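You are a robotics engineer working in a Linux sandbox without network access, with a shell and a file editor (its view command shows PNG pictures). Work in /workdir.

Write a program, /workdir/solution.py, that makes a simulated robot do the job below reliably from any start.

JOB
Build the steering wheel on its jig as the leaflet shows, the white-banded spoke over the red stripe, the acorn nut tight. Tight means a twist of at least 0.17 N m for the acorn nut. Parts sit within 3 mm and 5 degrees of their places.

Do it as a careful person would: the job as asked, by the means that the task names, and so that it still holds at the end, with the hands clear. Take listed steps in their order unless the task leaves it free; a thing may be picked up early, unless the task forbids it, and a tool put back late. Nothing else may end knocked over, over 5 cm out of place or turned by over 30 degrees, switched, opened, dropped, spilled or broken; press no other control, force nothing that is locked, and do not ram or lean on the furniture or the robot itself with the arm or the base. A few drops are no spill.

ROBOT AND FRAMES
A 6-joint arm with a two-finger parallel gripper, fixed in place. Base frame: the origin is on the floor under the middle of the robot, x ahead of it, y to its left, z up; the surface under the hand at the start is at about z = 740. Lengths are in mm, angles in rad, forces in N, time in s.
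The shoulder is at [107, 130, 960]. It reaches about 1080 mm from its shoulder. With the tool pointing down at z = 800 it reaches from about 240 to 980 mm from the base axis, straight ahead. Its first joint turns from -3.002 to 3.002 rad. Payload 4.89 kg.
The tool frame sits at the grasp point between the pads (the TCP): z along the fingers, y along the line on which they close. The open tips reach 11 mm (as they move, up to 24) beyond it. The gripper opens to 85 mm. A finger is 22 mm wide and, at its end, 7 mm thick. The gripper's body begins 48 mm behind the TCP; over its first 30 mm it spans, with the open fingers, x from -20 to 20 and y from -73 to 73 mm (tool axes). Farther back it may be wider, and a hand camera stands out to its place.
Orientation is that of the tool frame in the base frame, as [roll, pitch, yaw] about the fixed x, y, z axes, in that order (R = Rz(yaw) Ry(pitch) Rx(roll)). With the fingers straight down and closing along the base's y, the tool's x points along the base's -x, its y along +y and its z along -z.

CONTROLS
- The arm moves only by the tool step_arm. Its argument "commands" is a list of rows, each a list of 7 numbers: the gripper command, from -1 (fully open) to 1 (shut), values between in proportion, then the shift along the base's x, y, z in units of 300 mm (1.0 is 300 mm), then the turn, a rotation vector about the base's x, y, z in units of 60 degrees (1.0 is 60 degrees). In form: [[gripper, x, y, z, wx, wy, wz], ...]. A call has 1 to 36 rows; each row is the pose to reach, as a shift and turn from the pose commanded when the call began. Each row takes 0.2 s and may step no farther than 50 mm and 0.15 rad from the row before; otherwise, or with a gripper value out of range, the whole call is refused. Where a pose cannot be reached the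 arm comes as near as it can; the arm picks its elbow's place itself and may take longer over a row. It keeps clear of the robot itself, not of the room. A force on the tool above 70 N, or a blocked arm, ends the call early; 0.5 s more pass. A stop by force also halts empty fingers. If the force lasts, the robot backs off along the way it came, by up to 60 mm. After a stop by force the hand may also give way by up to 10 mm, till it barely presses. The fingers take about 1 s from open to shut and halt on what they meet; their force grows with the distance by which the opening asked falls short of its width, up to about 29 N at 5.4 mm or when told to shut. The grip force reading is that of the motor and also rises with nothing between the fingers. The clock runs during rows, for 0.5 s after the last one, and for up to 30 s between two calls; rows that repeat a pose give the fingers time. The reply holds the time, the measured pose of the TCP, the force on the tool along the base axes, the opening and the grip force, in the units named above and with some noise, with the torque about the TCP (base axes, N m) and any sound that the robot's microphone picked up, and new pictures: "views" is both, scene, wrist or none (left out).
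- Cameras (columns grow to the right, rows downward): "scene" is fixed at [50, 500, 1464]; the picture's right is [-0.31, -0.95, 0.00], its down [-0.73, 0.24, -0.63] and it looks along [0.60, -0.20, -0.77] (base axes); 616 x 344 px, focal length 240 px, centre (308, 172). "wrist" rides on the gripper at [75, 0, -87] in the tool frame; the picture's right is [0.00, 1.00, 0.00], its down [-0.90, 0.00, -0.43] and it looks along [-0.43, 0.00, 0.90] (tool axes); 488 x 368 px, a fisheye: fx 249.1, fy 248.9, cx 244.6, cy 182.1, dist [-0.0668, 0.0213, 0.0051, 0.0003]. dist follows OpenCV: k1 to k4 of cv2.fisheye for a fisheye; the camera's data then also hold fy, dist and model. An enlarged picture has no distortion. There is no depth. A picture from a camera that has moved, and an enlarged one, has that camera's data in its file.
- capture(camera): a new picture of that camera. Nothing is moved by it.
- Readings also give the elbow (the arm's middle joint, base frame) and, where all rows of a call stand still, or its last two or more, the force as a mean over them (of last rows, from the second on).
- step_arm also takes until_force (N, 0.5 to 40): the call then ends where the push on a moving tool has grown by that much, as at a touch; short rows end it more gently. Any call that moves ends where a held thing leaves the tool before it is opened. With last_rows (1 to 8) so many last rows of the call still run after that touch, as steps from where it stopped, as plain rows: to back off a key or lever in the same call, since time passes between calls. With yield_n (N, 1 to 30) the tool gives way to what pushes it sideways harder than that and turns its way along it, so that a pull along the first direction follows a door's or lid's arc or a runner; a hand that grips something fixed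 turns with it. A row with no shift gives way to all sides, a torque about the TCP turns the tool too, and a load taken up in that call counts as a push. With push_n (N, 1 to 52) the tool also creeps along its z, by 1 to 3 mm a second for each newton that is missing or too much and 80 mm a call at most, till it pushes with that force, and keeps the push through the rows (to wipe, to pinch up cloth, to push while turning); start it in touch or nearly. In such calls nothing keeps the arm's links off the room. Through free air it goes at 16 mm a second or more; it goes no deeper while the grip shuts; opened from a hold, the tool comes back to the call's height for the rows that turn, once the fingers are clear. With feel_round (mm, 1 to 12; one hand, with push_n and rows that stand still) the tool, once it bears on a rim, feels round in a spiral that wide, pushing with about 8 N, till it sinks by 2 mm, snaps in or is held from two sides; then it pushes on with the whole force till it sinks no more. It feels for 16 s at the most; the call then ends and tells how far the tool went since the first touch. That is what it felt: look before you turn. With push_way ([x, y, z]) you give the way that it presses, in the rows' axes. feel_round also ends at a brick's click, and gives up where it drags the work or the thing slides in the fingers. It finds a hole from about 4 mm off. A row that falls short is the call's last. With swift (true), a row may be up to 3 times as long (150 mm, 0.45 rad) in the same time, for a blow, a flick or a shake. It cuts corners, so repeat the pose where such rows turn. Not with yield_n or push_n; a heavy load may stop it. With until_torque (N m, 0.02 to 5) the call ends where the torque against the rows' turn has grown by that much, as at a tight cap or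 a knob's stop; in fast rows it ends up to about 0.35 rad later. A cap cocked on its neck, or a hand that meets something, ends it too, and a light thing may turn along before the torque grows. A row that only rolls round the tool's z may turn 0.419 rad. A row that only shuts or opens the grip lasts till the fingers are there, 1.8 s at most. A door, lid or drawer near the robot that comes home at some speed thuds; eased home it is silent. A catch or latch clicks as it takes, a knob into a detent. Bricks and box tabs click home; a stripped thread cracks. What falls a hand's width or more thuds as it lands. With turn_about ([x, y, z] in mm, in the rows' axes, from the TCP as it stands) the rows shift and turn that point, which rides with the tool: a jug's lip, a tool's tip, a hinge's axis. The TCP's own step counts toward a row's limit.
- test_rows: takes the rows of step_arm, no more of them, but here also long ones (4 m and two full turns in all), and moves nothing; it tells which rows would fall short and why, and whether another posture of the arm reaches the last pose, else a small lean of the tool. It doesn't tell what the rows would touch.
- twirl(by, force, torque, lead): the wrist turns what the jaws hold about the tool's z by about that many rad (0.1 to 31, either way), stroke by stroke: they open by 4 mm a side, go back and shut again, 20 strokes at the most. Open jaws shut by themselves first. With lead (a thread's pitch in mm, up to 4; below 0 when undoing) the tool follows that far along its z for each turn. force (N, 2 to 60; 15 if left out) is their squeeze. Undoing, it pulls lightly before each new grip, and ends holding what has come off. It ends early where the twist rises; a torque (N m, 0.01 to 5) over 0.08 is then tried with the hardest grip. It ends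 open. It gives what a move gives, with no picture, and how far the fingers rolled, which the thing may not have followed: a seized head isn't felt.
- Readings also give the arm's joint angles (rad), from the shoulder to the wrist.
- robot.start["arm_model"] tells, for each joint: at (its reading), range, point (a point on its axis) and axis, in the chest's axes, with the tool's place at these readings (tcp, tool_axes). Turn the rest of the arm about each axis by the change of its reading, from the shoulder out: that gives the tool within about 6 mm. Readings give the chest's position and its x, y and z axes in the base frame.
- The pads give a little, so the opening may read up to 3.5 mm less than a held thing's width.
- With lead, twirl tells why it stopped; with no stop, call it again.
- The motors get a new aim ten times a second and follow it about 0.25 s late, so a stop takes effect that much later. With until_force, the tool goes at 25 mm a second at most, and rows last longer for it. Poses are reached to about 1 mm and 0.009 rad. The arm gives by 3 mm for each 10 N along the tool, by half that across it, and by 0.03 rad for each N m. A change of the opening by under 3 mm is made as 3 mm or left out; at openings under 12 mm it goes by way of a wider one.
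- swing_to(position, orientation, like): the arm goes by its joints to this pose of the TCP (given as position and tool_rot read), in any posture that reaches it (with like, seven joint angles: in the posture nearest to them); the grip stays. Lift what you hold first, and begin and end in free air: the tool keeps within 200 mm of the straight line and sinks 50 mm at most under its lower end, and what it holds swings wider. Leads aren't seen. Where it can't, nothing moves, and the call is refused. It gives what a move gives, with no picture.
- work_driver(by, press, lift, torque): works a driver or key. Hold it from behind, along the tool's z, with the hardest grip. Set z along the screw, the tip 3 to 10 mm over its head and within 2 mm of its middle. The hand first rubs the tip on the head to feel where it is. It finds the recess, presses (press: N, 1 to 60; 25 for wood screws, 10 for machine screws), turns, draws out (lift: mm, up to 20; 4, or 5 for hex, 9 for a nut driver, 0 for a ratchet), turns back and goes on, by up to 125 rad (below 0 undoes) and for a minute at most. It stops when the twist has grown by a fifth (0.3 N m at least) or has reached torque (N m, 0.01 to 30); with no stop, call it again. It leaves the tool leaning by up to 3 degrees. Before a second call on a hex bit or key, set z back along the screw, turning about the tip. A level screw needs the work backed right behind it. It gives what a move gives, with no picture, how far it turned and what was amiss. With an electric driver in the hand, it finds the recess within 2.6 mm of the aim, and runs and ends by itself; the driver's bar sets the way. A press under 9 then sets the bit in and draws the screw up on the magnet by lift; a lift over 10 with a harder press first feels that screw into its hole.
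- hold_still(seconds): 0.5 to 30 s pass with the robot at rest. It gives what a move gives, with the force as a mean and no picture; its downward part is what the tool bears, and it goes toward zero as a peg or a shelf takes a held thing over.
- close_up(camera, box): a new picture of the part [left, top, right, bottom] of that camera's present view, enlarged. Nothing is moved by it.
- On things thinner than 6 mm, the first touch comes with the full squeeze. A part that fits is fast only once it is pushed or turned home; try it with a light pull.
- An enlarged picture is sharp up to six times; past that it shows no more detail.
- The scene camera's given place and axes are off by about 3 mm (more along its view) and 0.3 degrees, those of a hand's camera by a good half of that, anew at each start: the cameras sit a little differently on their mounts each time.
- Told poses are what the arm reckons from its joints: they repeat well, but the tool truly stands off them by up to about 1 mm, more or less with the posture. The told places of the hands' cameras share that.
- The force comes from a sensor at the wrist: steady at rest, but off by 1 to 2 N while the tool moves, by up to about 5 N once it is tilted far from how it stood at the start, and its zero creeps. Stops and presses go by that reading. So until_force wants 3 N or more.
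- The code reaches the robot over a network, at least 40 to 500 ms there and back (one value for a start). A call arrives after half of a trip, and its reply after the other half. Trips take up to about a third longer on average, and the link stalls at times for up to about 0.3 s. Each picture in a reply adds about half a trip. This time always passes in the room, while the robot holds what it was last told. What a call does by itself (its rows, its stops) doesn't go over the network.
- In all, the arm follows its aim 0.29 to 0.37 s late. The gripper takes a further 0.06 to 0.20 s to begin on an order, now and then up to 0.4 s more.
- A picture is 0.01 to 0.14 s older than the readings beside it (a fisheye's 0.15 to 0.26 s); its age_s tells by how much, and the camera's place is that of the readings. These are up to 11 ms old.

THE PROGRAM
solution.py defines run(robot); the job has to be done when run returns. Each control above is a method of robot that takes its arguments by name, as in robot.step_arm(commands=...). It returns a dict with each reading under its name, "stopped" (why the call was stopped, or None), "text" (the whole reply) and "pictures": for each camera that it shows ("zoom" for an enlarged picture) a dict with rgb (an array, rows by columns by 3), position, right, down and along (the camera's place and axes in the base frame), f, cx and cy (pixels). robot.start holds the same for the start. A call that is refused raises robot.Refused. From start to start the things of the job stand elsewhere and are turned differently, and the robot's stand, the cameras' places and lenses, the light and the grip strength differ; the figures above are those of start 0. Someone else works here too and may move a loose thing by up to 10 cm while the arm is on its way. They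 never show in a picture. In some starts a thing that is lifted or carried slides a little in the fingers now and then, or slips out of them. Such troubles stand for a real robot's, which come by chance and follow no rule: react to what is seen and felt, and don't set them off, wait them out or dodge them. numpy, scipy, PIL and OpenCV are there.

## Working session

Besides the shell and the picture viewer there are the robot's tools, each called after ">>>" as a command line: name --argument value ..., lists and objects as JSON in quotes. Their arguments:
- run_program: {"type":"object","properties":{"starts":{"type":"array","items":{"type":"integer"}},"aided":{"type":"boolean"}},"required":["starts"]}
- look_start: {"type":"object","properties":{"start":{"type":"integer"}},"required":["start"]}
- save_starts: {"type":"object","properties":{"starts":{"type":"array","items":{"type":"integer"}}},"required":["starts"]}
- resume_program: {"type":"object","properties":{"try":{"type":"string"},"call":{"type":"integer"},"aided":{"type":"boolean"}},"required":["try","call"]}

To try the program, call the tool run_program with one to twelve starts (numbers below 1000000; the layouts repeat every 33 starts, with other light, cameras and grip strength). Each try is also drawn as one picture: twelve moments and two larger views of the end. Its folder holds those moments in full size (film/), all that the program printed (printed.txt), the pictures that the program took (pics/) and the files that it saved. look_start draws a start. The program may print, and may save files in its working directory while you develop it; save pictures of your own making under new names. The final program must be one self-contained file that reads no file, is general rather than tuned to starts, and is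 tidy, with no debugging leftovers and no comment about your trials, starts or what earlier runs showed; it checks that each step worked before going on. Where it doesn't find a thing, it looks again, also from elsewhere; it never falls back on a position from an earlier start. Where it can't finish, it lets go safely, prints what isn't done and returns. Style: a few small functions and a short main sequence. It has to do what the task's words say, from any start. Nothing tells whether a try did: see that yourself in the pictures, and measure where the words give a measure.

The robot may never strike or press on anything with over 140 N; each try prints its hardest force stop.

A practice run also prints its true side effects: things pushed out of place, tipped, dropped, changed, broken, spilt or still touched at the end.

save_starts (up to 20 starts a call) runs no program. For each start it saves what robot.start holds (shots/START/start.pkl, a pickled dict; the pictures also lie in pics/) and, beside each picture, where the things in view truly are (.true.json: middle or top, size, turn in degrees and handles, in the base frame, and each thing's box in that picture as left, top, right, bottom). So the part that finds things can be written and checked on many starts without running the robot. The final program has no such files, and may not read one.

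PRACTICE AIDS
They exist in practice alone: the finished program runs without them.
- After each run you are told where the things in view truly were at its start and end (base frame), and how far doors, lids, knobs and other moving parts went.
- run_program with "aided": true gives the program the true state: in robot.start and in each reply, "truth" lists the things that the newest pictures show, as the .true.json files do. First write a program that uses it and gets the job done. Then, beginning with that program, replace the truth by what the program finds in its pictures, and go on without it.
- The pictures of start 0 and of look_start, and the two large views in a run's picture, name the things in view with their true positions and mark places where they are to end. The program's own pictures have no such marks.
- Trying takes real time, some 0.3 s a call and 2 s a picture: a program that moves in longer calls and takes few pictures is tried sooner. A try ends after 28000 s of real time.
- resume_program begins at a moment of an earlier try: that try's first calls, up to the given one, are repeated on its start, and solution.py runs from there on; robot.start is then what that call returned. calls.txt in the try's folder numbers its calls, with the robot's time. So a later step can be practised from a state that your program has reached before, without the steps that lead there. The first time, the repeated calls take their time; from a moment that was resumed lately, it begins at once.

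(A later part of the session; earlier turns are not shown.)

```bash
cd /workdir && cat core.py edges.py
```

```text
"""Builds the steering wheel on its jig: king spoke, five spokes, six felloes, hub plate, acorn nut."""
from collections import namedtuple
from itertools import product

import cv2
import numpy as np
from scipy.ndimage import maximum_filter1d
from scipy.spatial.transform import Rotation

TABLE = 740.0
FIRST_AXIS = np.array([60.0, 0.0, 960.0])
ARM_LENGTH, WRIST_SIDE, WRIST_OUT, TOOL_LENGTH = 817.0, 133.0, 100.0, 242.0
ROLL_RANGE = 3.04


class Trouble(Exception):
    """A step did not work."""


# ---------------------------------------------------------------- poses

def pose(x=0.0, y=0.0, z=0.0, yaw=0.0, pitch=0.0, roll=0.0):
    T = np.eye(4)
    T[:3, :3] = Rotation.from_euler('xyz', [roll, pitch, yaw]).as_matrix()
    T[:3, 3] = x, y, z
    return T


def nudge(change):
    T = np.eye(4)
    T[:3, :3] = cv2.Rodrigues(np.array(change[3:6], float))[0]
    T[:3, 3] = change[:3]
    return T


def apply(T, points):
    return np.asarray(points, float) @ T[:3, :3].T + T[:3, 3]


def yaw_of(T):
    return np.arctan2(T[1, 0], T[0, 0])


def at_height(T, z):
    return pose(z=z - T[2, 3]) @ T


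def raised(T, by):
    return pose(z=by) @ T


def flat(T):
    return pose(T[0, 3], T[1, 3], TABLE, yaw_of(T))


def span(half, step):
    return np.arange(-half, half + 1e-9, step)


def ramp(values, low, high):
    return np.clip((values - low) / (high - low), 0, 1)


inv = np.linalg.inv
DOWN = pose(roll=np.pi)


def posture(T):
    """The arm's stretch (1 is straight), its last joint's angle and its wrist's height for a tool pose."""
    wrist = T[:3, 3] - TOOL_LENGTH * T[:3, 2] - FIRST_AXIS
    swing = np.arctan2(wrist[1], wrist[0]) - np.arcsin(min(1, WRIST_SIDE / np.hypot(*wrist[:2])))
    side = np.array([-np.sin(swing), np.cos(swing), 0])
    out = np.cross(T[:3, 2], side)
    out /= np.linalg.norm(out)
    wrist -= WRIST_OUT * out + WRIST_SIDE * side
    return np.linalg.norm(wrist) / ARM_LENGTH, np.arctan2(out @ T[:3, 1], -out @ T[:3, 0]), wrist[2] + FIRST_AXIS[2]


def reachable(T, least_stretch=0.0):
    stretch, roll, wrist = posture(T)
    return least_stretch < stretch < 0.992 and abs(roll) < ROLL_RANGE and wrist > TABLE + 105


def tip_length(opening):
    """How far the finger tips stand beyond the TCP."""
    return np.sqrt(57.0 ** 2 - (opening / 2 - 5.5) ** 2) - 32.7


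# ---------------------------------------------------------------- pictures

class View:
    """A picture with the pose of its camera and of the tool."""

    def __init__(self, picture, tool=None, opening=None):
        self.lens = picture
        self.rgb = picture['rgb']
        self.camera = np.eye(4)
        self.camera[:3] = np.column_stack([picture[key] for key in ('right', 'down', 'along', 'position')])
        self.tool, self.opening = tool, opening
        self.log = np.log(cv2.GaussianBlur(self.rgb.astype(np.float32), (0, 0), 0.7) + 12)

    def pixels(self, points, mount=np.eye(4)):
        x, y, z = np.moveaxis(apply(inv(self.camera @ mount), points), -1, 0)
        lens = self.lens
        if lens.get('model') == 'fisheye':
            radius = np.hypot(x, y) + 1e-9
            angle = np.minimum(np.arctan2(radius, z), 1.5)
            scale, corner = angle * np.polyval([*lens['dist'][::-1], 1], angle ** 2) / radius, 0.5
        else:
            scale, corner = 1 / np.maximum(z, 1), 0.0
        return np.stack([lens['cx'] + lens['f'] * x * scale,
                         lens['cy'] + lens.get('fy', lens['f']) * y * scale], -1) - corner

    def sample(self, pixels):
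        pixels = pixels.astype(np.float32)
        return cv2.remap(self.log, pixels[..., 0], pixels[..., 1], cv2.INTER_LINEAR,
                         borderMode=cv2.BORDER_REPLICATE)

    def shows(self, points):
        """Which points are in the picture and not behind the gripper."""
        pixels = self.pixels(points)
        size = np.array(self.rgb.shape[1::-1])
        seen = ((pixels > 3) & (pixels < size - 4)).all(-1)
        if self.tool is None:
            return seen
        if self.lens.get('model') == 'fisheye':
            seen &= np.linalg.norm(pixels - [self.lens['cx'], self.lens['cy']], axis=-1) < self.lens['f']
        eye = apply(inv(self.tool), self.camera[:3, 3])
        ray = apply(inv(self.tool), points) - eye
        for x in (21, 13, 4, -4, -13):
            part = (x - eye[0]) / np.minimum(ray[..., 0], -1e-3)
            y, z = np.abs(eye[1] + part * ray[..., 1]), eye[2] + part * ray[..., 2]
            gap = np.minimum(self.opening / 2 - 1.5, np.maximum(6, 10 + 0.8 * (z + 46)))
            end = tip_length(self.opening) + 2 if x < 20 else -12
            seen &= ~((part < 1) & (z < end) & ((y > gap) | (z < -53)))
        return seen


def grid(frame, half_x, half_y, step, z):
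    x, y = np.meshgrid(np.arange(-half_x, half_x + 1e-6, step), np.arange(-half_y, half_y + 1e-6, step))
    return apply(frame, np.stack([x, y, np.full_like(x, z)], -1))


# ---------------------------------------------------------------- the arm

class Arm:
    def __init__(self, robot):
        self.robot = robot
        self.grip, self.load = -1.0, None
        self.mount = np.eye(4)
        self.eyes, self.drift = [], np.eye(4)
        self.read(robot.start)

    def read(self, reply):
        self.reply = reply
        self.tool = self.drift @ pose(*reply['position'], *reply['tool_rot'][::-1])
        self.opening = reply['gripper_width']
        if reply['stopped'] and 'asked' not in reply['stopped'] and 'left the tool' not in reply['stopped']: note('  STOPPED', reply['stopped'][:90], reply['time'])  #D
        return reply['stopped']

    def call(self, control, **arguments):
        """Works a control; gives the reason if it ended early."""
        try:
            return self.read(control(**arguments)) or ''
        except self.robot.Refused as refusal:
            raise Trouble(f'a move was refused: {refusal}')

    def follow(self, poses, **options):
        """Runs through tool poses, one a row; gives the reason if it was stopped."""
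        for first in range(0, len(poses), 36):
            rows = []
            for T in poses[first:first + 36]:
                turn = Rotation.from_matrix(T[:3, :3] @ self.tool[:3, :3].T).as_rotvec()
                rows.append([self.grip, *((T - self.tool)[:3, 3] / 300).tolist(), *(turn / np.radians(60)).tolist()])
            if self.call(self.robot.step_arm, commands=rows, **options):
                return self.reply['stopped']

    def move(self, *goals, step=35.0, rest=1, **options):
        """Goes in straight lines through the goals, rolling the way that the last joint allows."""
        poses = [self.tool]
        for goal in goals:
            poses += line(poses[-1], goal, step)
        return self.follow(poses[1:] + poses[-1:] * rest, **options)

    def fingers(self, opening):
        self.grip = float(np.clip(1 - opening / 42.5, -1, 1))
        return self.follow([self.tool] * 2)

    def twirl(self, **options):
        """Turns what the jaws hold, stroke by stroke; gives the reason if it ended early."""
        stop = self.call(self.robot.twirl, force=20, **options)
        self.grip = 1.0 if self.reply['finger_force'] > 10 else 1 - self.opening / 42.5
        return stop

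    def look(self):
        """A picture from the hand camera. The tool's told place is shifted to agree with the camera's."""
        view = View(self.robot.capture(camera='wrist')['pictures']['wrist'], None, self.opening)
        told = inv(self.drift) @ self.tool
        if len(self.eyes) < 9:
            self.eyes.append(apply(inv(told), view.camera[:3, 3]))
        else:
            self.drift = pose(*(view.camera[:3, 3] - apply(told, np.mean(self.eyes, 0))))
        self.tool = view.tool = self.drift @ told
        view.camera = view.camera @ self.mount
        return view


def line(start, goal, step):
    """Poses from start to goal that a row each can take."""
    roll = posture(start)[1], posture(goal)[1]
    bare = [T @ pose(yaw=-angle) for T, angle in zip((start, goal), roll)]
    turn = Rotation.from_matrix(bare[0][:3, :3].T @ bare[1][:3, :3]).as_rotvec()
    spin = np.linalg.norm(turn + [0, 0, roll[1] - roll[0]]) + 0.3 * np.linalg.norm(turn[:2])
    count = int(max(1, np.ceil(np.linalg.norm((goal - start)[:3, 3]) / step), np.ceil(spin / 0.115)))
    poses = []
    for part in np.arange(1, count + 1) / count:
        T = bare[0] @ nudge([0, 0, 0, *(turn * part)]) @ pose(yaw=roll[0] + (roll[1] - roll[0]) * part)
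        T[:3, 3] = start[:3, 3] + (goal - start)[:3, 3] * part
        poses.append(T)
    return poses


# ---------------------------------------------------------------- the jig

def spot_jig(view):
    """The middle of the wooden ring with the brass hub in it, roughly."""
    points = grid(pose(500, 0), 600, 1000, 3, TABLE + 24)
    colour = view.sample(view.pixels(points))
    seen = view.shows(points)
    red = np.clip(colour[..., 0] - colour[..., 1], 0, 0.5) * seen
    yellow = np.clip(colour[..., 1] - colour[..., 2], 0, 0.8) * seen
    radius = np.linalg.norm(grid(pose(), 132, 132, 3, 0), axis=-1)

    def ring(inner, outer):
        band = (radius > inner) & (radius < outer)
        return band / band.sum()

    score = np.minimum(cv2.filter2D(red, -1, ring(100, 128) - ring(55, 88)),
                       cv2.filter2D(yellow, -1, ring(10, 45) - ring(55, 88)))
    best = np.unravel_index(score.argmax(), score.shape)
    return points[best][:2] if score[best] > 0.12 else None


def stripe_way(view, middle):
    angles = np.radians(np.arange(360))
    radii = np.arange(58, 88, 4.0)[:, None]
    points = np.stack([middle[0] + radii * np.cos(angles), middle[1] + radii * np.sin(angles),
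                       np.full((len(radii), 360), TABLE + 12)], -1)
    colour = view.sample(view.pixels(points))
    red = ((colour[..., 0] + colour[..., 2] - 2 * colour[..., 1]) * view.shows(points)).mean(0)
    red = np.convolve(np.tile(red - np.median(red), 3), np.ones(25) / 25, 'same')[360:720]
    return angles[red.argmax()] if red.max() > 0.3 else None


def over(point, height, yaw, ahead=45.0):
    """The tool pose that puts the point in the clear middle of the hand camera's view."""
    T = pose(point[0], point[1], height, yaw) @ pose(x=-ahead) @ DOWN
    while posture(T)[0] > 0.98:
        inward = (FIRST_AXIS - T[:3, 3]) * [1, 1, 0]
        T = pose(*(10 * inward / np.linalg.norm(inward))) @ T
    return T


def facing_robot(point):
    """The tool yaw at which the last joint stands mid-range."""
    way = np.asarray(point[:2]) - FIRST_AXIS[:2]
    return np.arctan2(way[1], way[0]) - np.arcsin(WRIST_SIDE / np.hypot(*way)) + np.pi


# ---------------------------------------------------------------- edge models and their fit

def arc(radius, first, last, count=25, centre=(0.0, 0.0)):
    angles = np.radians(np.linspace(first, last, count))
    return centre + radius * np.column_stack([np.cos(angles), np.sin(angles)])


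def box(x0, x1, half):
    return np.array([[x0, -half], [x1, -half], [x1, half], [x0, half], [x0, -half]], float)


def edge(path, z, spacing=1.5, foot=False):
    """Rows of point, tangent and the way from which the edge shows, along an anticlockwise path."""
    path = np.asarray(path, float)
    run = np.r_[0, np.cumsum(np.linalg.norm(np.diff(path, axis=0), axis=1))]
    count = max(2, int(run[-1] / spacing))
    along = (np.arange(count) + 0.5) * run[-1] / count

    def at(s):
        return np.column_stack([np.interp(s, run, path[:, 0]), np.interp(s, run, path[:, 1]), np.full(count, z)])

    tangent = at(along + 0.2) - at(along - 0.2)
    tangent /= np.linalg.norm(tangent, axis=1)[:, None]
    facing = np.cross(tangent, [0, 0, 1]) if foot else np.tile([0, 0, 1.0], (count, 1))
    return np.hstack([at(along), tangent, facing])


def circle(radius, z, centre=(0.0, 0.0), spacing=0.7, foot=False):
    return edge(arc(radius, 0, 360, 73, centre), z, spacing, foot)


def moved(T, edges):
    return np.hstack([apply(T, edges[:, :3]), edges[:, 3:6] @ T[:3, :3].T, edges[:, 6:] @ T[:3, :3].T])


def sixfold(edges):
    return np.vstack([moved(pose(yaw=k * np.pi / 3), edges) for k in range(6)])


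def nearest_edges(view, pixels, normals, reach):
    """How far along its normal each pixel lies from a colour edge, and that edge's strength."""
    steps = np.arange(-np.ceil(reach.max()) - 1, np.ceil(reach.max()) + 1.1, 0.5)
    across = pixels[:, None] + steps[:, None] * normals[:, None]
    tangents = (normals[:, ::-1] * [1, -1])[:, None]
    profile = sum(view.sample(across + shift * tangents) for shift in (-1.2, 0, 1.2)) / 3
    slope = np.linalg.norm(profile[:, 2:] - profile[:, :-2], axis=-1)
    before, here, after, steps = slope[:, :-2], slope[:, 1:-1], slope[:, 2:], steps[2:-2]
    nearness = np.maximum(0, 1 - (steps / (reach[:, None] + 0.5)) ** 2)
    worth = np.sqrt(here) * nearness * (here >= before) * (here >= after)
    best = np.arange(len(pixels)), worth.argmax(1)
    bend = np.maximum(2 * here[best] - before[best] - after[best], 1e-6)
    offset = steps[best[1]] + np.clip(0.25 * (after[best] - before[best]) / bend, -0.3, 0.3)
    return offset, here[best] * (worth[best] > 0)


def match(view, edges, T, mount, reach):
    """Pairs the model's visible edge points with edges in the picture; misfits are in mm."""
    points = apply(T, edges[:, :3])
    sight = view.camera[:3, 3] - points
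    distance = np.linalg.norm(sight, axis=1)
    seen = view.shows(points) & ((edges[:, 6:] @ T[:3, :3].T * sight).sum(1) > 0.1 * distance)
    if seen.sum() < 10:
        return None
    pixels = view.pixels(points[seen], mount)
    tangents = view.pixels(apply(T, edges[seen, :3] + 0.1 * edges[seen, 3:6]), mount) - pixels
    normals = tangents[:, ::-1] * [1, -1] / np.linalg.norm(tangents, axis=1)[:, None]
    size = np.linalg.norm(view.pixels(points[seen] + view.camera[:3, 0], mount) - pixels, axis=1)
    offset, strength = nearest_edges(view, pixels, normals, np.maximum(reach * size, 1.2))
    found = pixels + offset[:, None] * normals

    def misfit(T, mount):
        return ((view.pixels(apply(T, edges[seen, :3]), mount) - found) * normals).sum(1) / size

    return misfit, ramp(strength, 0.015, 0.07), 1 / size


def fit(views, edges, guess, doubt, reaches=(3, 2, 1.4, 1, 0.7, 0.5, 0.5), hints=None):
    """The pose that lays the edges on the pictures, the camera's misplacement, and the share of edges met.

    doubt holds how far each of the pose's six numbers may be off, then those of the camera, if it is to be fitted.
    hints give a pose for each view at which the first pairing is made.
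    """
    doubt = np.array(doubt, float)
    change = np.zeros(len(doubt))

    def unpack(values):
        return guess @ nudge(values[:6]), nudge(values[6:]) if len(values) > 6 else np.eye(4)

    share = 0.0
    for reach in reaches:
        pairs = [match(view, edges, *((hints[k], np.eye(4)) if hints else unpack(change)), reach)
                 for k, view in enumerate(views)]
        pairs, hints = [pair for pair in pairs if pair], None
        if not pairs:
            return guess, np.eye(4), 0.0
        trust, grain = (np.concatenate([pair[k] for pair in pairs]) for k in (1, 2))

        def misfits(values):
            T, mount = unpack(values)
            return np.concatenate([pair[0](T, mount) for pair in pairs])

        error = misfits(change)
        slopes = np.column_stack([(misfits(change + step) - error) * 1e3 for step in np.diag(doubt) / 1e3])
        scale = np.maximum(0.35 * reach, 0.4 * grain)
        step = np.zeros(len(doubt))
        for _ in range(4):
            weight = trust / (1 + ((error + slopes @ step) / scale) ** 2) / (3 * scale) ** 2
            step = -np.linalg.solve(slopes.T * weight @ slopes + np.eye(len(doubt)),
                                    slopes.T * weight @ error + change / doubt)
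        change += step * doubt
        share = np.mean(trust * (np.abs(error + slopes @ step) < np.maximum(0.35, 0.8 * grain)))
    return *unpack(change), share


def search(view, edges, guess, *spans):
    """The best of many poses round the guess; spans list the values to try for each of the six numbers."""
    blurred = cv2.GaussianBlur(view.log, (0, 0), 0.8)
    slopes = [cv2.Sobel(blurred, cv2.CV_32F, *order, scale=1 / 8) for order in ((1, 0), (0, 1))]
    edges = edges[::max(1, len(edges) // 300)]
    changes = np.stack(np.meshgrid(*spans), -1).reshape(-1, 6)
    poses = np.array([guess @ nudge(change) for change in changes])
    turned = edges.reshape(-1, 3, 3) @ poses[:, None, :3, :3].swapaxes(-1, -2)
    points = turned[:, :, 0] + poses[:, None, :3, 3]
    seen = view.shows(points) & ((turned[:, :, 2] * (view.camera[:3, 3] - points)).sum(-1) > 0)
    pixels = view.pixels(points)
    tangents = view.pixels(points + 0.1 * turned[:, :, 1]) - pixels
    tangents /= np.linalg.norm(tangents, axis=-1, keepdims=True) + 1e-9
    across, down = (cv2.remap(slope, pixels.astype(np.float32), None, cv2.INTER_LINEAR) for slope in slopes)
    strength = np.linalg.norm(across * tangents[..., 1:] - down * tangents[..., :1], axis=-1)
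    scores = (np.tanh(strength / 0.08) * seen).sum(1) / np.maximum(seen.sum(1), 0.4 * len(edges))
    return poses[scores.argmax()]
```

```bash
cd /workdir && cat parts.py bench.py
```

```text
# ---------------------------------------------------------------- the parts (z = 0 is the underside)

class Kind:
    """outline and edges give its shape, and marks are the edges that show only when it lies the right way up.

    spots are where and how the tool can stand on it, the best first. The jaws close to width, on faces that end
    at top, with their tips at floor. key is the hole to be lined up.
    """

    def __init__(self, name, count, outline, height, edges, marks, spots, width, top, floor, key=(0, 0, 0)):
        self.name, self.count, self.height, self.spots = name, count, height, spots
        self.plain, self.marks, self.edges = np.vstack(edges), marks, np.vstack(edges + marks)
        self.width, self.top, self.floor, self.key = width, top, floor, key
        self.outline = edge(np.vstack([outline, outline[:1]]), 0, 3)[:, :3]


class Part:
    """hold is the tool's pose in the part's frame; sag is how far a held part may reach below its underside."""

    def __init__(self, kind, T, sag=8.0):
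        self.kind, self.pose, self.sag = kind, T, sag
        self.king, self.tipped, self.hold = False, False, None

    def outline(self):
        return apply(self.pose, self.kind.outline)


def spoke_kind():
    side = np.array([[-87.5, 9], [-53, 9], [-51, 7], [-42, 5.5], [-33, 8], [-18, 5.7], [-13, 7], [-11.5, 9], [30, 9],
                     [32, 7], [42, 5.7], [60, 7.6], [72, 8.3], [82.5, 6.8], [87.5, 2.6]])
    edges = [edge(box(-87.4, -53, 8.85), 18), edge(box(-11.4, 30.2, 8.85), 18),
             edge([[-53, 9], [-87.5, 9], [-87.5, -9], [-53, -9]], 0, 3, True),
             edge([[30, 9], [-11.5, 9]], 0, 3, True), edge([[-11.5, -9], [30, -9]], 0, 3, True),
             edge(np.vstack([[[68, 8.1]], side[-3:], side[:-4:-1] * [1, -1], [[68, -8.1]]]), 9, 2)]
    spots = [pose(x, 0, 0, yaw) for x in (9, 0, 19) for yaw in (np.pi, 0)]
    outline, hole = np.vstack([side * [1, -1], side[::-1]]), circle(3.3, 18, (-72, 0), 0.8)
    return Kind('spoke', 6, outline, 18, edges, [hole], spots, 18, 18, 1.5, (-72, 0, 0))


def felloe_kind():
    def bow(radius, first, last):
        return arc(radius, first, last, 25, (-114, 0))

    outline = np.vstack([bow(130, -29.75, 29.75), bow(98, 29.75, -29.75)])
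    foot = np.vstack([bow(130, 5, 29.75), bow(98, 29.75, 6.5)])
    edges = [edge(np.vstack([outline, outline[:1]]), 18, 3),
             edge(foot, 0, 5, True), edge(foot[::-1] * [1, -1], 0, 5, True),
             *(circle(4.1, 18, centre, 0.5) for centre in arc(114, -17, 17, 2, (-114, 0)))]
    inlay = [edge(bow(radius, -29, 29), 18, 2) for radius in (121, 125)]
    spots = [pose(-114) @ pose(yaw=np.radians(angle)) @ pose(114, 0, 0, yaw)
             for angle in (0, 8, -8, 16, -16, 23, -23) for yaw in (np.pi / 2, -np.pi / 2)]
    return Kind('felloe', 6, outline, 18, edges, inlay, spots, 32, 18, 1.5)


def plate_kind():
    edges = [circle(47, 4, spacing=3), circle(18, 14.5, spacing=1.5), circle(6.5, 15, spacing=0.5)]
    spots = [pose(yaw=angle) for angle in np.radians(np.arange(0, 360, 15))]
    return Kind('hub plate', 1, arc(47, 0, 350, 36), 15, edges, [], spots, 36, 15, 5.2)


def nut_kind():
    corners = arc(12 / np.cos(np.pi / 6), 30, 390, 7)
    shoulder = edge(corners, 14, 0.8, True)
    shoulder[:, 8] = 0.6
    spots = [pose(yaw=angle) for angle in np.radians(np.arange(30, 390, 60))]
    return Kind('acorn nut', 1, corners[:-1], 26, [shoulder, edge(corners, 0, 0.8, True)], [], spots, 24, 14, 1.5)


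SPOKE, FELLOE, PLATE, NUT = spoke_kind(), felloe_kind(), plate_kind(), nut_kind()
JIG_EDGES = sixfold(np.vstack([circle(2.5, 34, (33, 0)), edge(arc(47, 16, 44), 37, 2),
                               edge(arc(98, 7, 53, 5), 29, 3), edge(arc(130, 6, 54, 5), 29, 3),
                               *(circle(3.5, 40, centre, 1) for centre in arc(114, -17, 17, 2))]))


# ---------------------------------------------------------------- finding parts

CELL = 2.0
MAP_SIZE = (450.0, 780.0)
MAP = grid(pose(), *MAP_SIZE, CELL, 0)
RADIUS = np.hypot(MAP[..., 0], MAP[..., 1])
OFF_SPOKE = np.abs((np.degrees(np.arctan2(MAP[..., 1], MAP[..., 0])) + 30) % 60 - 30)
DOWELS = np.hypot(RADIUS - 114, 2 * (OFF_SPOKE - 17)) < 4
JIG_HEIGHTS = np.select([RADIUS < 8, RADIUS < 47, DOWELS, np.abs(RADIUS - 114) < 16, RADIUS < 150],
                        [64, 38, 41, 29, 12])
JIG_TOP = MAP + np.interp(RADIUS, [120, 200], [45, 22])[..., None] * [0, 0, 1]
BENCH_TOP = (MAP[..., 0] > -226) & (np.abs(MAP[..., 1]) < 680)
UNCLUTTERED = BENCH_TOP & (MAP[..., 0] < 225)


def cells(jig, points):
    """Column and row of points on the bench's map, which has the jig in its middle and x along the stripe."""
    return (apply(inv(jig), points)[..., :2] + MAP_SIZE) / CELL


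def tint(view, jig, points):
    """How much redder and how much yellower than the bare bench the view shows the points."""
    bench = grid(jig, 200, 640, 10, 0).reshape(-1, 3)
    bench = bench[view.shows(bench) & (np.linalg.norm(bench - jig[:3, 3], axis=1) > 160)]
    bench = bench[np.argsort(np.linalg.norm(bench - view.camera[:3, 3], axis=1))[:1200]]
    bare = np.median(-np.diff(view.sample(view.pixels(bench[None]))), (0, 1)) if len(bench) else 0
    return -np.diff(view.sample(view.pixels(points))) - bare


def chart(views, jig):
    """The views' tints laid on the bench's map, and how steeply the best of them looks down on each cell."""
    points = grid(jig, *MAP_SIZE, CELL, 15)
    total, weight, steepest = np.zeros((*points.shape[:2], 2)), np.full(points.shape[:2], 1e-9), 0
    for view in views:
        sight = view.camera[:3, 3] - points
        steep = sight[..., 2] / np.linalg.norm(sight, axis=-1)
        steep *= (steep > 0.55) & view.shows(points)
        total += tint(view, jig, points) * steep[..., None] ** 10
        weight += steep ** 10
        steepest = np.maximum(steepest, steep)
    return (total / weight[..., None]).astype(np.float32), steepest


def coloured(tints):
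    """How surely the tints are those of wood or brass."""
    return ramp(np.hypot(1.4 * np.maximum(tints[..., 0], 0), tints[..., 1]), 0.05, 0.12)


def brassy(tints):
    """How surely the tints are those of brass, which pales where it glares."""
    return np.maximum(ramp(tints[..., 1], 0.3, 0.45), 0.6 * ramp(tints[..., 1] - tints[..., 0], 0.06, 0.14))


def disc(radius):
    return cv2.getStructuringElement(cv2.MORPH_ELLIPSE, (2 * int(radius / CELL) + 1,) * 2)


def fill(image, corners, value):
    return cv2.fillPoly(image, [np.round(corners * 8).astype(np.int32)], value, shift=3)


def shapes(kind, colour, middles, least):
    """Cells among the middles round which the kind's outline stands out in colour: (score, column, row, yaw)."""
    half = int((np.linalg.norm(kind.outline, axis=1).max() + 12) / CELL)
    colour = colour.astype(np.float32)
    best, turns = np.zeros_like(colour), np.zeros_like(colour)
    for yaw in np.radians(np.arange(0, {SPOKE: 180, FELLOE: 360}.get(kind, 1), 4)):
        inside = fill(np.zeros((2 * half + 1,) * 2, np.uint8), apply(pose(yaw=yaw), kind.outline)[:, :2] / CELL + half, 1)
        around = cv2.dilate(inside, disc(10)) - cv2.dilate(inside, disc(4))
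        score = cv2.filter2D(colour, -1, inside / inside.sum() - 0.8 * around / around.sum(), borderType=cv2.BORDER_CONSTANT)
        turns[score > best] = yaw
        best = np.maximum(best, score)
    rows, columns = np.nonzero((best == cv2.dilate(best, disc(14))) & (best > least) & middles)
    return [(best[r, c], c, r, turns[r, c]) for r, c in zip(rows, columns)]


def detect(tints, steep, open_cells, jig):
    """The parts that lie in the open cells of the map."""
    open_cells = open_cells & (steep > 0)
    if not open_cells.any():
        return []
    left, top, width, height = cv2.boundingRect(open_cells.astype(np.uint8))
    window = np.s_[top:top + height, left:left + width]
    brass, wood = (colour(tints[window]) * open_cells[window] for colour in (brassy, coloured))
    found = [(score + bonus, kind, column, row, yaw)
             for kind, colour, bonus in ((PLATE, brass, 1), (FELLOE, wood, 0), (SPOKE, wood, 0), (NUT, brass, 0.2))
             for score, column, row, yaw in shapes(kind, colour, (open_cells & (steep > 0.72))[window], 0.5)]
    parts, taken = [], ~open_cells
    for score, kind, column, row, yaw in sorted(found, key=lambda item: -item[0]):
        part = Part(kind, jig @ pose(*(np.array([left + column, top + row]) * CELL - MAP_SIZE), 0, yaw))
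        area = fill(np.zeros(taken.shape, np.uint8), cells(jig, part.outline()), 1) > 0
        if taken[area].mean() < 0.2:
            parts.append(part)
            taken = taken | area
    return parts


def contrast(view, marks):
    """By how much each colour is brighter on the outer side of each mark than on its inner side."""
    sides = marks[:, :3] + np.multiply.outer([-1.5, 1.5], np.cross(marks[:, 3:6], marks[:, 6:]))
    inside, outside = view.sample(view.pixels(sides))
    return outside - inside


def nut_lie(view, jig, place):
    """Matches the nut's silhouette: its place, and whether it is tipped. If so, its dome leans along x."""
    ground, ways = grid(place, 26, 26, 0.5, 13), arc(1, 0, 345, 24)
    yellow = np.maximum(tint(view, jig, ground)[..., 1], 0)
    seen = (ground[yellow >= 0.4 * np.percentile(yellow, 90), :2] @ ways.T).max(0)
    dome = [np.c_[arc(11.5 * np.cos(up), 0, 340, 18), np.full(18, 12 * np.sin(up))] for up in span(0.6, 0.3) + 0.9]
    body = np.vstack([NUT.outline, NUT.outline - [0, 0, 14], *dome])
    eye, results = view.camera[:3, 3], []
    for tilt, yaw, spin in product(np.radians([0, 90, 110, 130, 155, 180]), span(3.1, 0.1), (0, np.pi / 6)):
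        lie = pose(0, 0, 12 if tilt else 14, yaw, tilt) @ pose(yaw=spin)
        rays = apply(place @ lie, body) - eye
        misfit = seen - ((eye + rays * (TABLE + 13 - eye[2]) / rays[:, 2:])[:, :2] @ ways.T).max(0)
        shift = misfit @ ways / 12
        error = np.std(misfit - ways @ shift)
        if tilt > 3:
            hole = moved(pose(*shift) @ place @ lie @ pose(z=-14, roll=np.pi), circle(6, 0))
            error += 0.2 - 0.4 * (np.percentile(contrast(view, hole)[:, 1], 25) > 0.2)
        results.append((error, tilt, yaw, *shift))
    _, tilt, yaw, *shift = min(results)
    return (pose(*shift) @ place @ pose(yaw=yaw), True) if tilt else (place, False)


def refine(view, jig, part):
    """Sets the lying part's exact pose, and from near by its way up; tells whether the view bears the part out."""
    kind = part.kind
    turns = {SPOKE: np.r_[span(0.06, 0.03), span(0.06, 0.03) + np.pi], FELLOE: span(0.08, 0.04),
             NUT: span(0.5, 0.1), PLATE: 0}[kind]
    tries = [search(view, kind.plain, part.pose, span(7.5 if kind is SPOKE else 4.5, 1.5), span(4.5, 1.5), 0, 0, 0, turn)
             for turn in np.split(np.atleast_1d(turns), 2 if kind is SPOKE else 1)]
    fits = [fit([view], kind.plain, T, [3, 3, 0.3, 0.001, 0.001, 0.1], (2, 1.4, 1, 0.7, 0.5)) for T in tries]
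    T, _, share = max(fits, key=lambda result: result[2])
    near = np.linalg.norm((view.camera - T)[:3, 3]) < 230
    marked = kind.marks and np.median(np.linalg.norm(contrast(view, moved(T, np.vstack(kind.marks))), axis=1))
    upright = marked > (0.5 if kind is SPOKE else 0.16) if kind.marks else share > 0.42
    fitted = share > 0.42 or near and upright
    if fitted:
        part.pose = flat(T)
        part.king = kind is SPOKE and np.median(tint(view, jig, grid(part.pose @ pose(54), 6, 4, 1, 14))[..., 0]) < 0.08
    if near:
        part.tipped = not upright
    if near and kind is NUT and share < 0.7:
        part.pose, part.tipped = nut_lie(view, jig, part.pose)
    part.seen = '%.2f %.2f' % (share, marked or 9)  #D
    return fitted


# ---------------------------------------------------------------- the work place

def find_jig(arm):
    """Looks for the jig, then measures it, and the hand camera's misplacement, from three sides."""
    guess = spot_jig(View(arm.robot.start['pictures']['scene']))
    elsewhere = list(FIRST_AXIS[:2] + arc(550, -60, 100, 5))
    for place in elsewhere if guess is None else [guess] + elsewhere:
        arm.move(over(place, TABLE + 300, facing_robot(place), 10))
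        views = [arm.look()]
        middle = spot_jig(views[0])
        way = None if middle is None else stripe_way(views[0], middle)
        if way is None:
            continue
        jig = pose(*middle, TABLE, way)
        arm.move(over(middle, TABLE + 300, facing_robot(middle), 10))
        for height, turn, ahead in ((170, 0, 45), (88, -2.1, 105), (88, 0, 105), (88, 2.1, 105)):
            arm.move(over(middle, TABLE + height, facing_robot(middle) + turn, ahead))
            views.append(arm.look())
        hints = [fit([view], JIG_EDGES, search(view, JIG_EDGES, jig, span(9, 1.5), span(9, 1.5), span(3, 3), 0, 0,
                                               span(0.04, 0.02)), [3, 3, 3, 0.005, 0.005, 0.03])[0] for view in views]
        jig, mount, share = fit(views, JIG_EDGES, flat(hints[1]),
                                [5, 5, 0.05, 0.002, 0.002, 0.05, 1.5, 1.5, 2.5, 0.004, 0.004, 0.004],
                                (2, 2, 1.4, 1, 0.7, 0.5, 0.5), hints)
        arm.move(at_height(arm.tool, TABLE + 290))
        note('jig share', share)  #D
        if share > 0.5:
            arm.mount = mount
            return flat(jig)
    raise Trouble('the jig was not found')


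def leaflet_heights(tints):
    """The leaflet on the map: a slope that rises from its white front edge."""
    white = ramp(-tints[..., 1], 0.03, 0.1).astype(np.float32)
    found = []
    for yaw in span(0.4, 0.02):
        x, y, _ = np.moveaxis(grid(pose(yaw=-yaw), 110, 220, CELL, 0), -1, 0)
        behind, before = ((np.abs(x - middle) < 8) & (np.abs(y) < 210) for middle in (8, -12))
        score = cv2.filter2D(white, -1, behind / behind.sum() - before / before.sum(), borderType=cv2.BORDER_CONSTANT)
        score[MAP[..., 0] < 170] = 0
        found.append((score.max(), pose(*MAP.reshape(-1, 3)[score.argmax()], yaw)))
    score, frame = max(found, key=lambda item: item[0])
    x, y, _ = np.moveaxis(apply(inv(frame), MAP), -1, 0)
    return np.clip(2.6 * (x + 6), 0, 270) * (np.abs(y) < 225) * (score > 0.25)


def hand(opening):
    """Points on the outside of the hand, in the tool's frame."""
    tip, half = tip_length(opening), opening / 2
    slices = [(11, 11, half, half + 7.5, tip, 3), (11, 11, half, half + 9, tip - 8, 4),
              (12, 12, half, half + 14, tip - 20, 6), (20, 20, half, half + 28, tip - 40, 10),
              (20, 20, 0, 73, -48, 12), (74, 94, 0, 45, -76, 12), (74, 94, 0, 45, -120, 20), (50, 50, 0, 50, -180, 25)]
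    points = np.array([(x, y, z) for back, front, inner, outer, z, step in slices
                       for x in np.linspace(-back, front, 2 + int((back + front) / step))
                       for y in np.linspace(inner, outer, 2 + int((outer - inner) / step))])
    return np.vstack([points, points * [1, -1, 1]])


class Bench:
    """What stands where: the jig, the leaflet, the loose parts and those built in."""

    def __init__(self, arm):
        self.arm = arm
        self.jig = find_jig(arm)
        self.loose, self.built, self.failed_grips = [], [], []
        self.leaflet = 0.0
        for shift in (0, 60):
            if self.missing():
                self.survey(shift)
        self.bare = self.before = self.look_at_jig()

    def survey(self, shift=0.0):
        """Looks over the whole bench; gives its tints."""
        views = []
        for y in (540, 305, 70, -165, -400):
            self.travel(over(apply(self.jig, [0, y + shift, 0]), TABLE + 290, yaw_of(self.jig) + np.pi / 2, 75))
            views.append(self.arm.look())
        self.leaflet = leaflet_heights(chart(views, self.jig)[0])
        return self.update(views)

    def look_round(self, point):
        """Looks over the bench near the point, from two sides; gives its tints."""
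        views = []
        for turn in (-1.2, 1.2):
            self.travel(over(point, TABLE + 220, facing_robot(point) + turn))
            views.append(self.arm.look())
        return self.update(views)

    def look_at_jig(self):
        self.travel(over(self.jig[:3, 3], TABLE + 390, facing_robot(self.jig[:3, 3]), 0))
        return self.arm.look()

    def update(self, views, target=None):
        """Finds anew the loose parts that the views show well, and the target; gives the bench's tints."""
        tints, steep = chart(views, self.jig)
        shown = [part for part in self.loose if part is target or (steep[self.area(part)] > 0.68).mean() > 0.9]
        self.loose = [part for part in self.loose if part not in shown]
        for part in detect(tints, steep, (self.heights(self.loose) == 0) & BENCH_TOP, self.jig) + shown:
            view = min(views, key=lambda view: np.linalg.norm((view.camera - part.pose)[:2, 3])
                       + 1000 * (1 - view.shows(part.outline()).mean()))
            taken = self.heights(self.loose) > 0
            if taken[self.area(part)].mean() < 0.3:
                there = refine(view, self.jig, part) or part in shown and coloured(tints)[self.area(part)].mean() > 0.7
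                if there and taken[self.area(part)].mean() < 0.06:
                    self.loose.append(part)
        return tints

    def area(self, part):
        return fill(np.zeros(RADIUS.shape, np.uint8), cells(self.jig, part.outline()), 1) > 0

    def between_spokes(self, part, radius):
        """The pose at that radius in the middle of the gap between two spokes in which the part lies."""
        x, y, _ = apply(inv(self.jig), part.pose[:3, 3])
        return self.jig @ pose(yaw=np.radians(np.degrees(np.arctan2(y, x)) // 60 * 60 + 30)) @ pose(radius)

    def heights(self, parts):
        """The map of how high things stand: the jig, the leaflet, what is built and the given parts."""
        top = np.maximum(JIG_HEIGHTS, self.leaflet).astype(np.float32)
        for part in sorted(self.built + parts, key=lambda part: part.pose[2, 3]):
            area = self.area(part)
            top[area] = np.maximum(top[area], part.pose[2, 3] - TABLE + part.kind.height)
        return top

    def obstacles(self, margin, without=None):
        return cv2.dilate(self.heights([part for part in self.loose if part is not without]), disc(margin))

    def under(self, top, points):
        """What the map holds at the points' places."""
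        column, row = np.moveaxis(np.round(cells(self.jig, points)).astype(int), -1, 0)
        return top[row.clip(0, top.shape[0] - 1), column.clip(0, top.shape[1] - 1)]

    def gap(self, top, points):
        """The least height of the points over the map."""
        return (points[:, 2] - TABLE - self.under(top, points)).min()

    def travel(self, goal):
        """Goes up, across and down to the goal, no higher than the hand and its load need to."""
        arm, top = self.arm, np.maximum(self.obstacles(12), 14)
        points = hand(arm.opening)
        if arm.load:
            points = np.vstack([points, apply(inv(arm.load.hold), arm.load.kind.outline - [0, 0, arm.load.sag])])
        path = [arm.tool] + line(arm.tool, goal, 30)
        clear = maximum_filter1d([T[2, 3] + 10 - self.gap(top, apply(T, points)) for T in path], 5)
        heights = np.minimum(np.maximum.accumulate(np.maximum(clear, arm.tool[2, 3])),
                             np.maximum.accumulate(np.maximum(clear, goal[2, 3])[::-1])[::-1])
        if arm.move(*map(at_height, path, heights), goal):
            raise Trouble(f'the arm was stopped on its way: {arm.reply["stopped"]}')

    def missing(self):
        known = [part.kind for part in self.loose + self.built]
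        return [kind for kind in (SPOKE, FELLOE, PLATE, NUT) if known.count(kind) < kind.count]

    def changes(self, view, earlier):
        """Where on the map the view of the jig differs from the earlier one."""
        points = apply(self.jig, JIG_TOP)
        change = view.sample(view.pixels(points)) - earlier.sample(earlier.pixels(points))
        change = np.linalg.norm(change - np.median(change[RADIUS < 200], 0), axis=-1)
        keep('change', view, None, earlier.lens, earlier.camera)  #D
        return ramp(change, 0.12, 0.25) * view.shows(points) * (RADIUS < 260)

    def stray_in(self, tints, new, least):
        """The missing part that best accounts for what is new in the tints, if there is one."""
        new = new * UNCLUTTERED * (self.heights(self.loose) == self.heights([]))
        found = [(score, Part(kind, self.jig @ pose(*MAP[row, column], yaw), 35)) for kind in self.missing()
                 for colour in [brassy(tints) if kind in (PLATE, NUT) else ramp(tints[..., 0], 0.1, 0.25)]
                 for score, column, row, yaw in shapes(kind, np.minimum(colour, 0.3 + new), UNCLUTTERED, least)]
        note('  STRAY look', [(round(float(s), 2), p.kind.name, local(self, p.pose)) for s, p in sorted(found, key=lambda f: -f[0])[:3]], self.arm.reply['time'])  #D
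        keep('stray', self.before, None, tints.astype(np.float16), new.astype(np.float16))  #D
        return max(found, key=lambda item: item[0])[1] if found else None

    def find_stray(self, point):
        """Looks for a missing part that lies askew: on the jig, near the point, or farther off."""
        near, off_jig = self.look_round(point), self.heights([]) == 0
        note('  COUNT', len(self.loose) + len(self.built), [k.name for k in self.missing()])  #D
        if not self.missing():
            return None
        view = self.look_at_jig()
        not_rim = np.maximum(self.changes(view, self.bare), np.abs(RADIUS - 114) > 22)
        new = np.minimum(self.changes(view, self.before), not_rim)
        return (self.stray_in(tint(view, self.jig, apply(self.jig, JIG_TOP)), new, 0.38)
                or self.stray_in(near, off_jig, 0.38) or self.stray_in(self.survey(), off_jig, 0.32))
```

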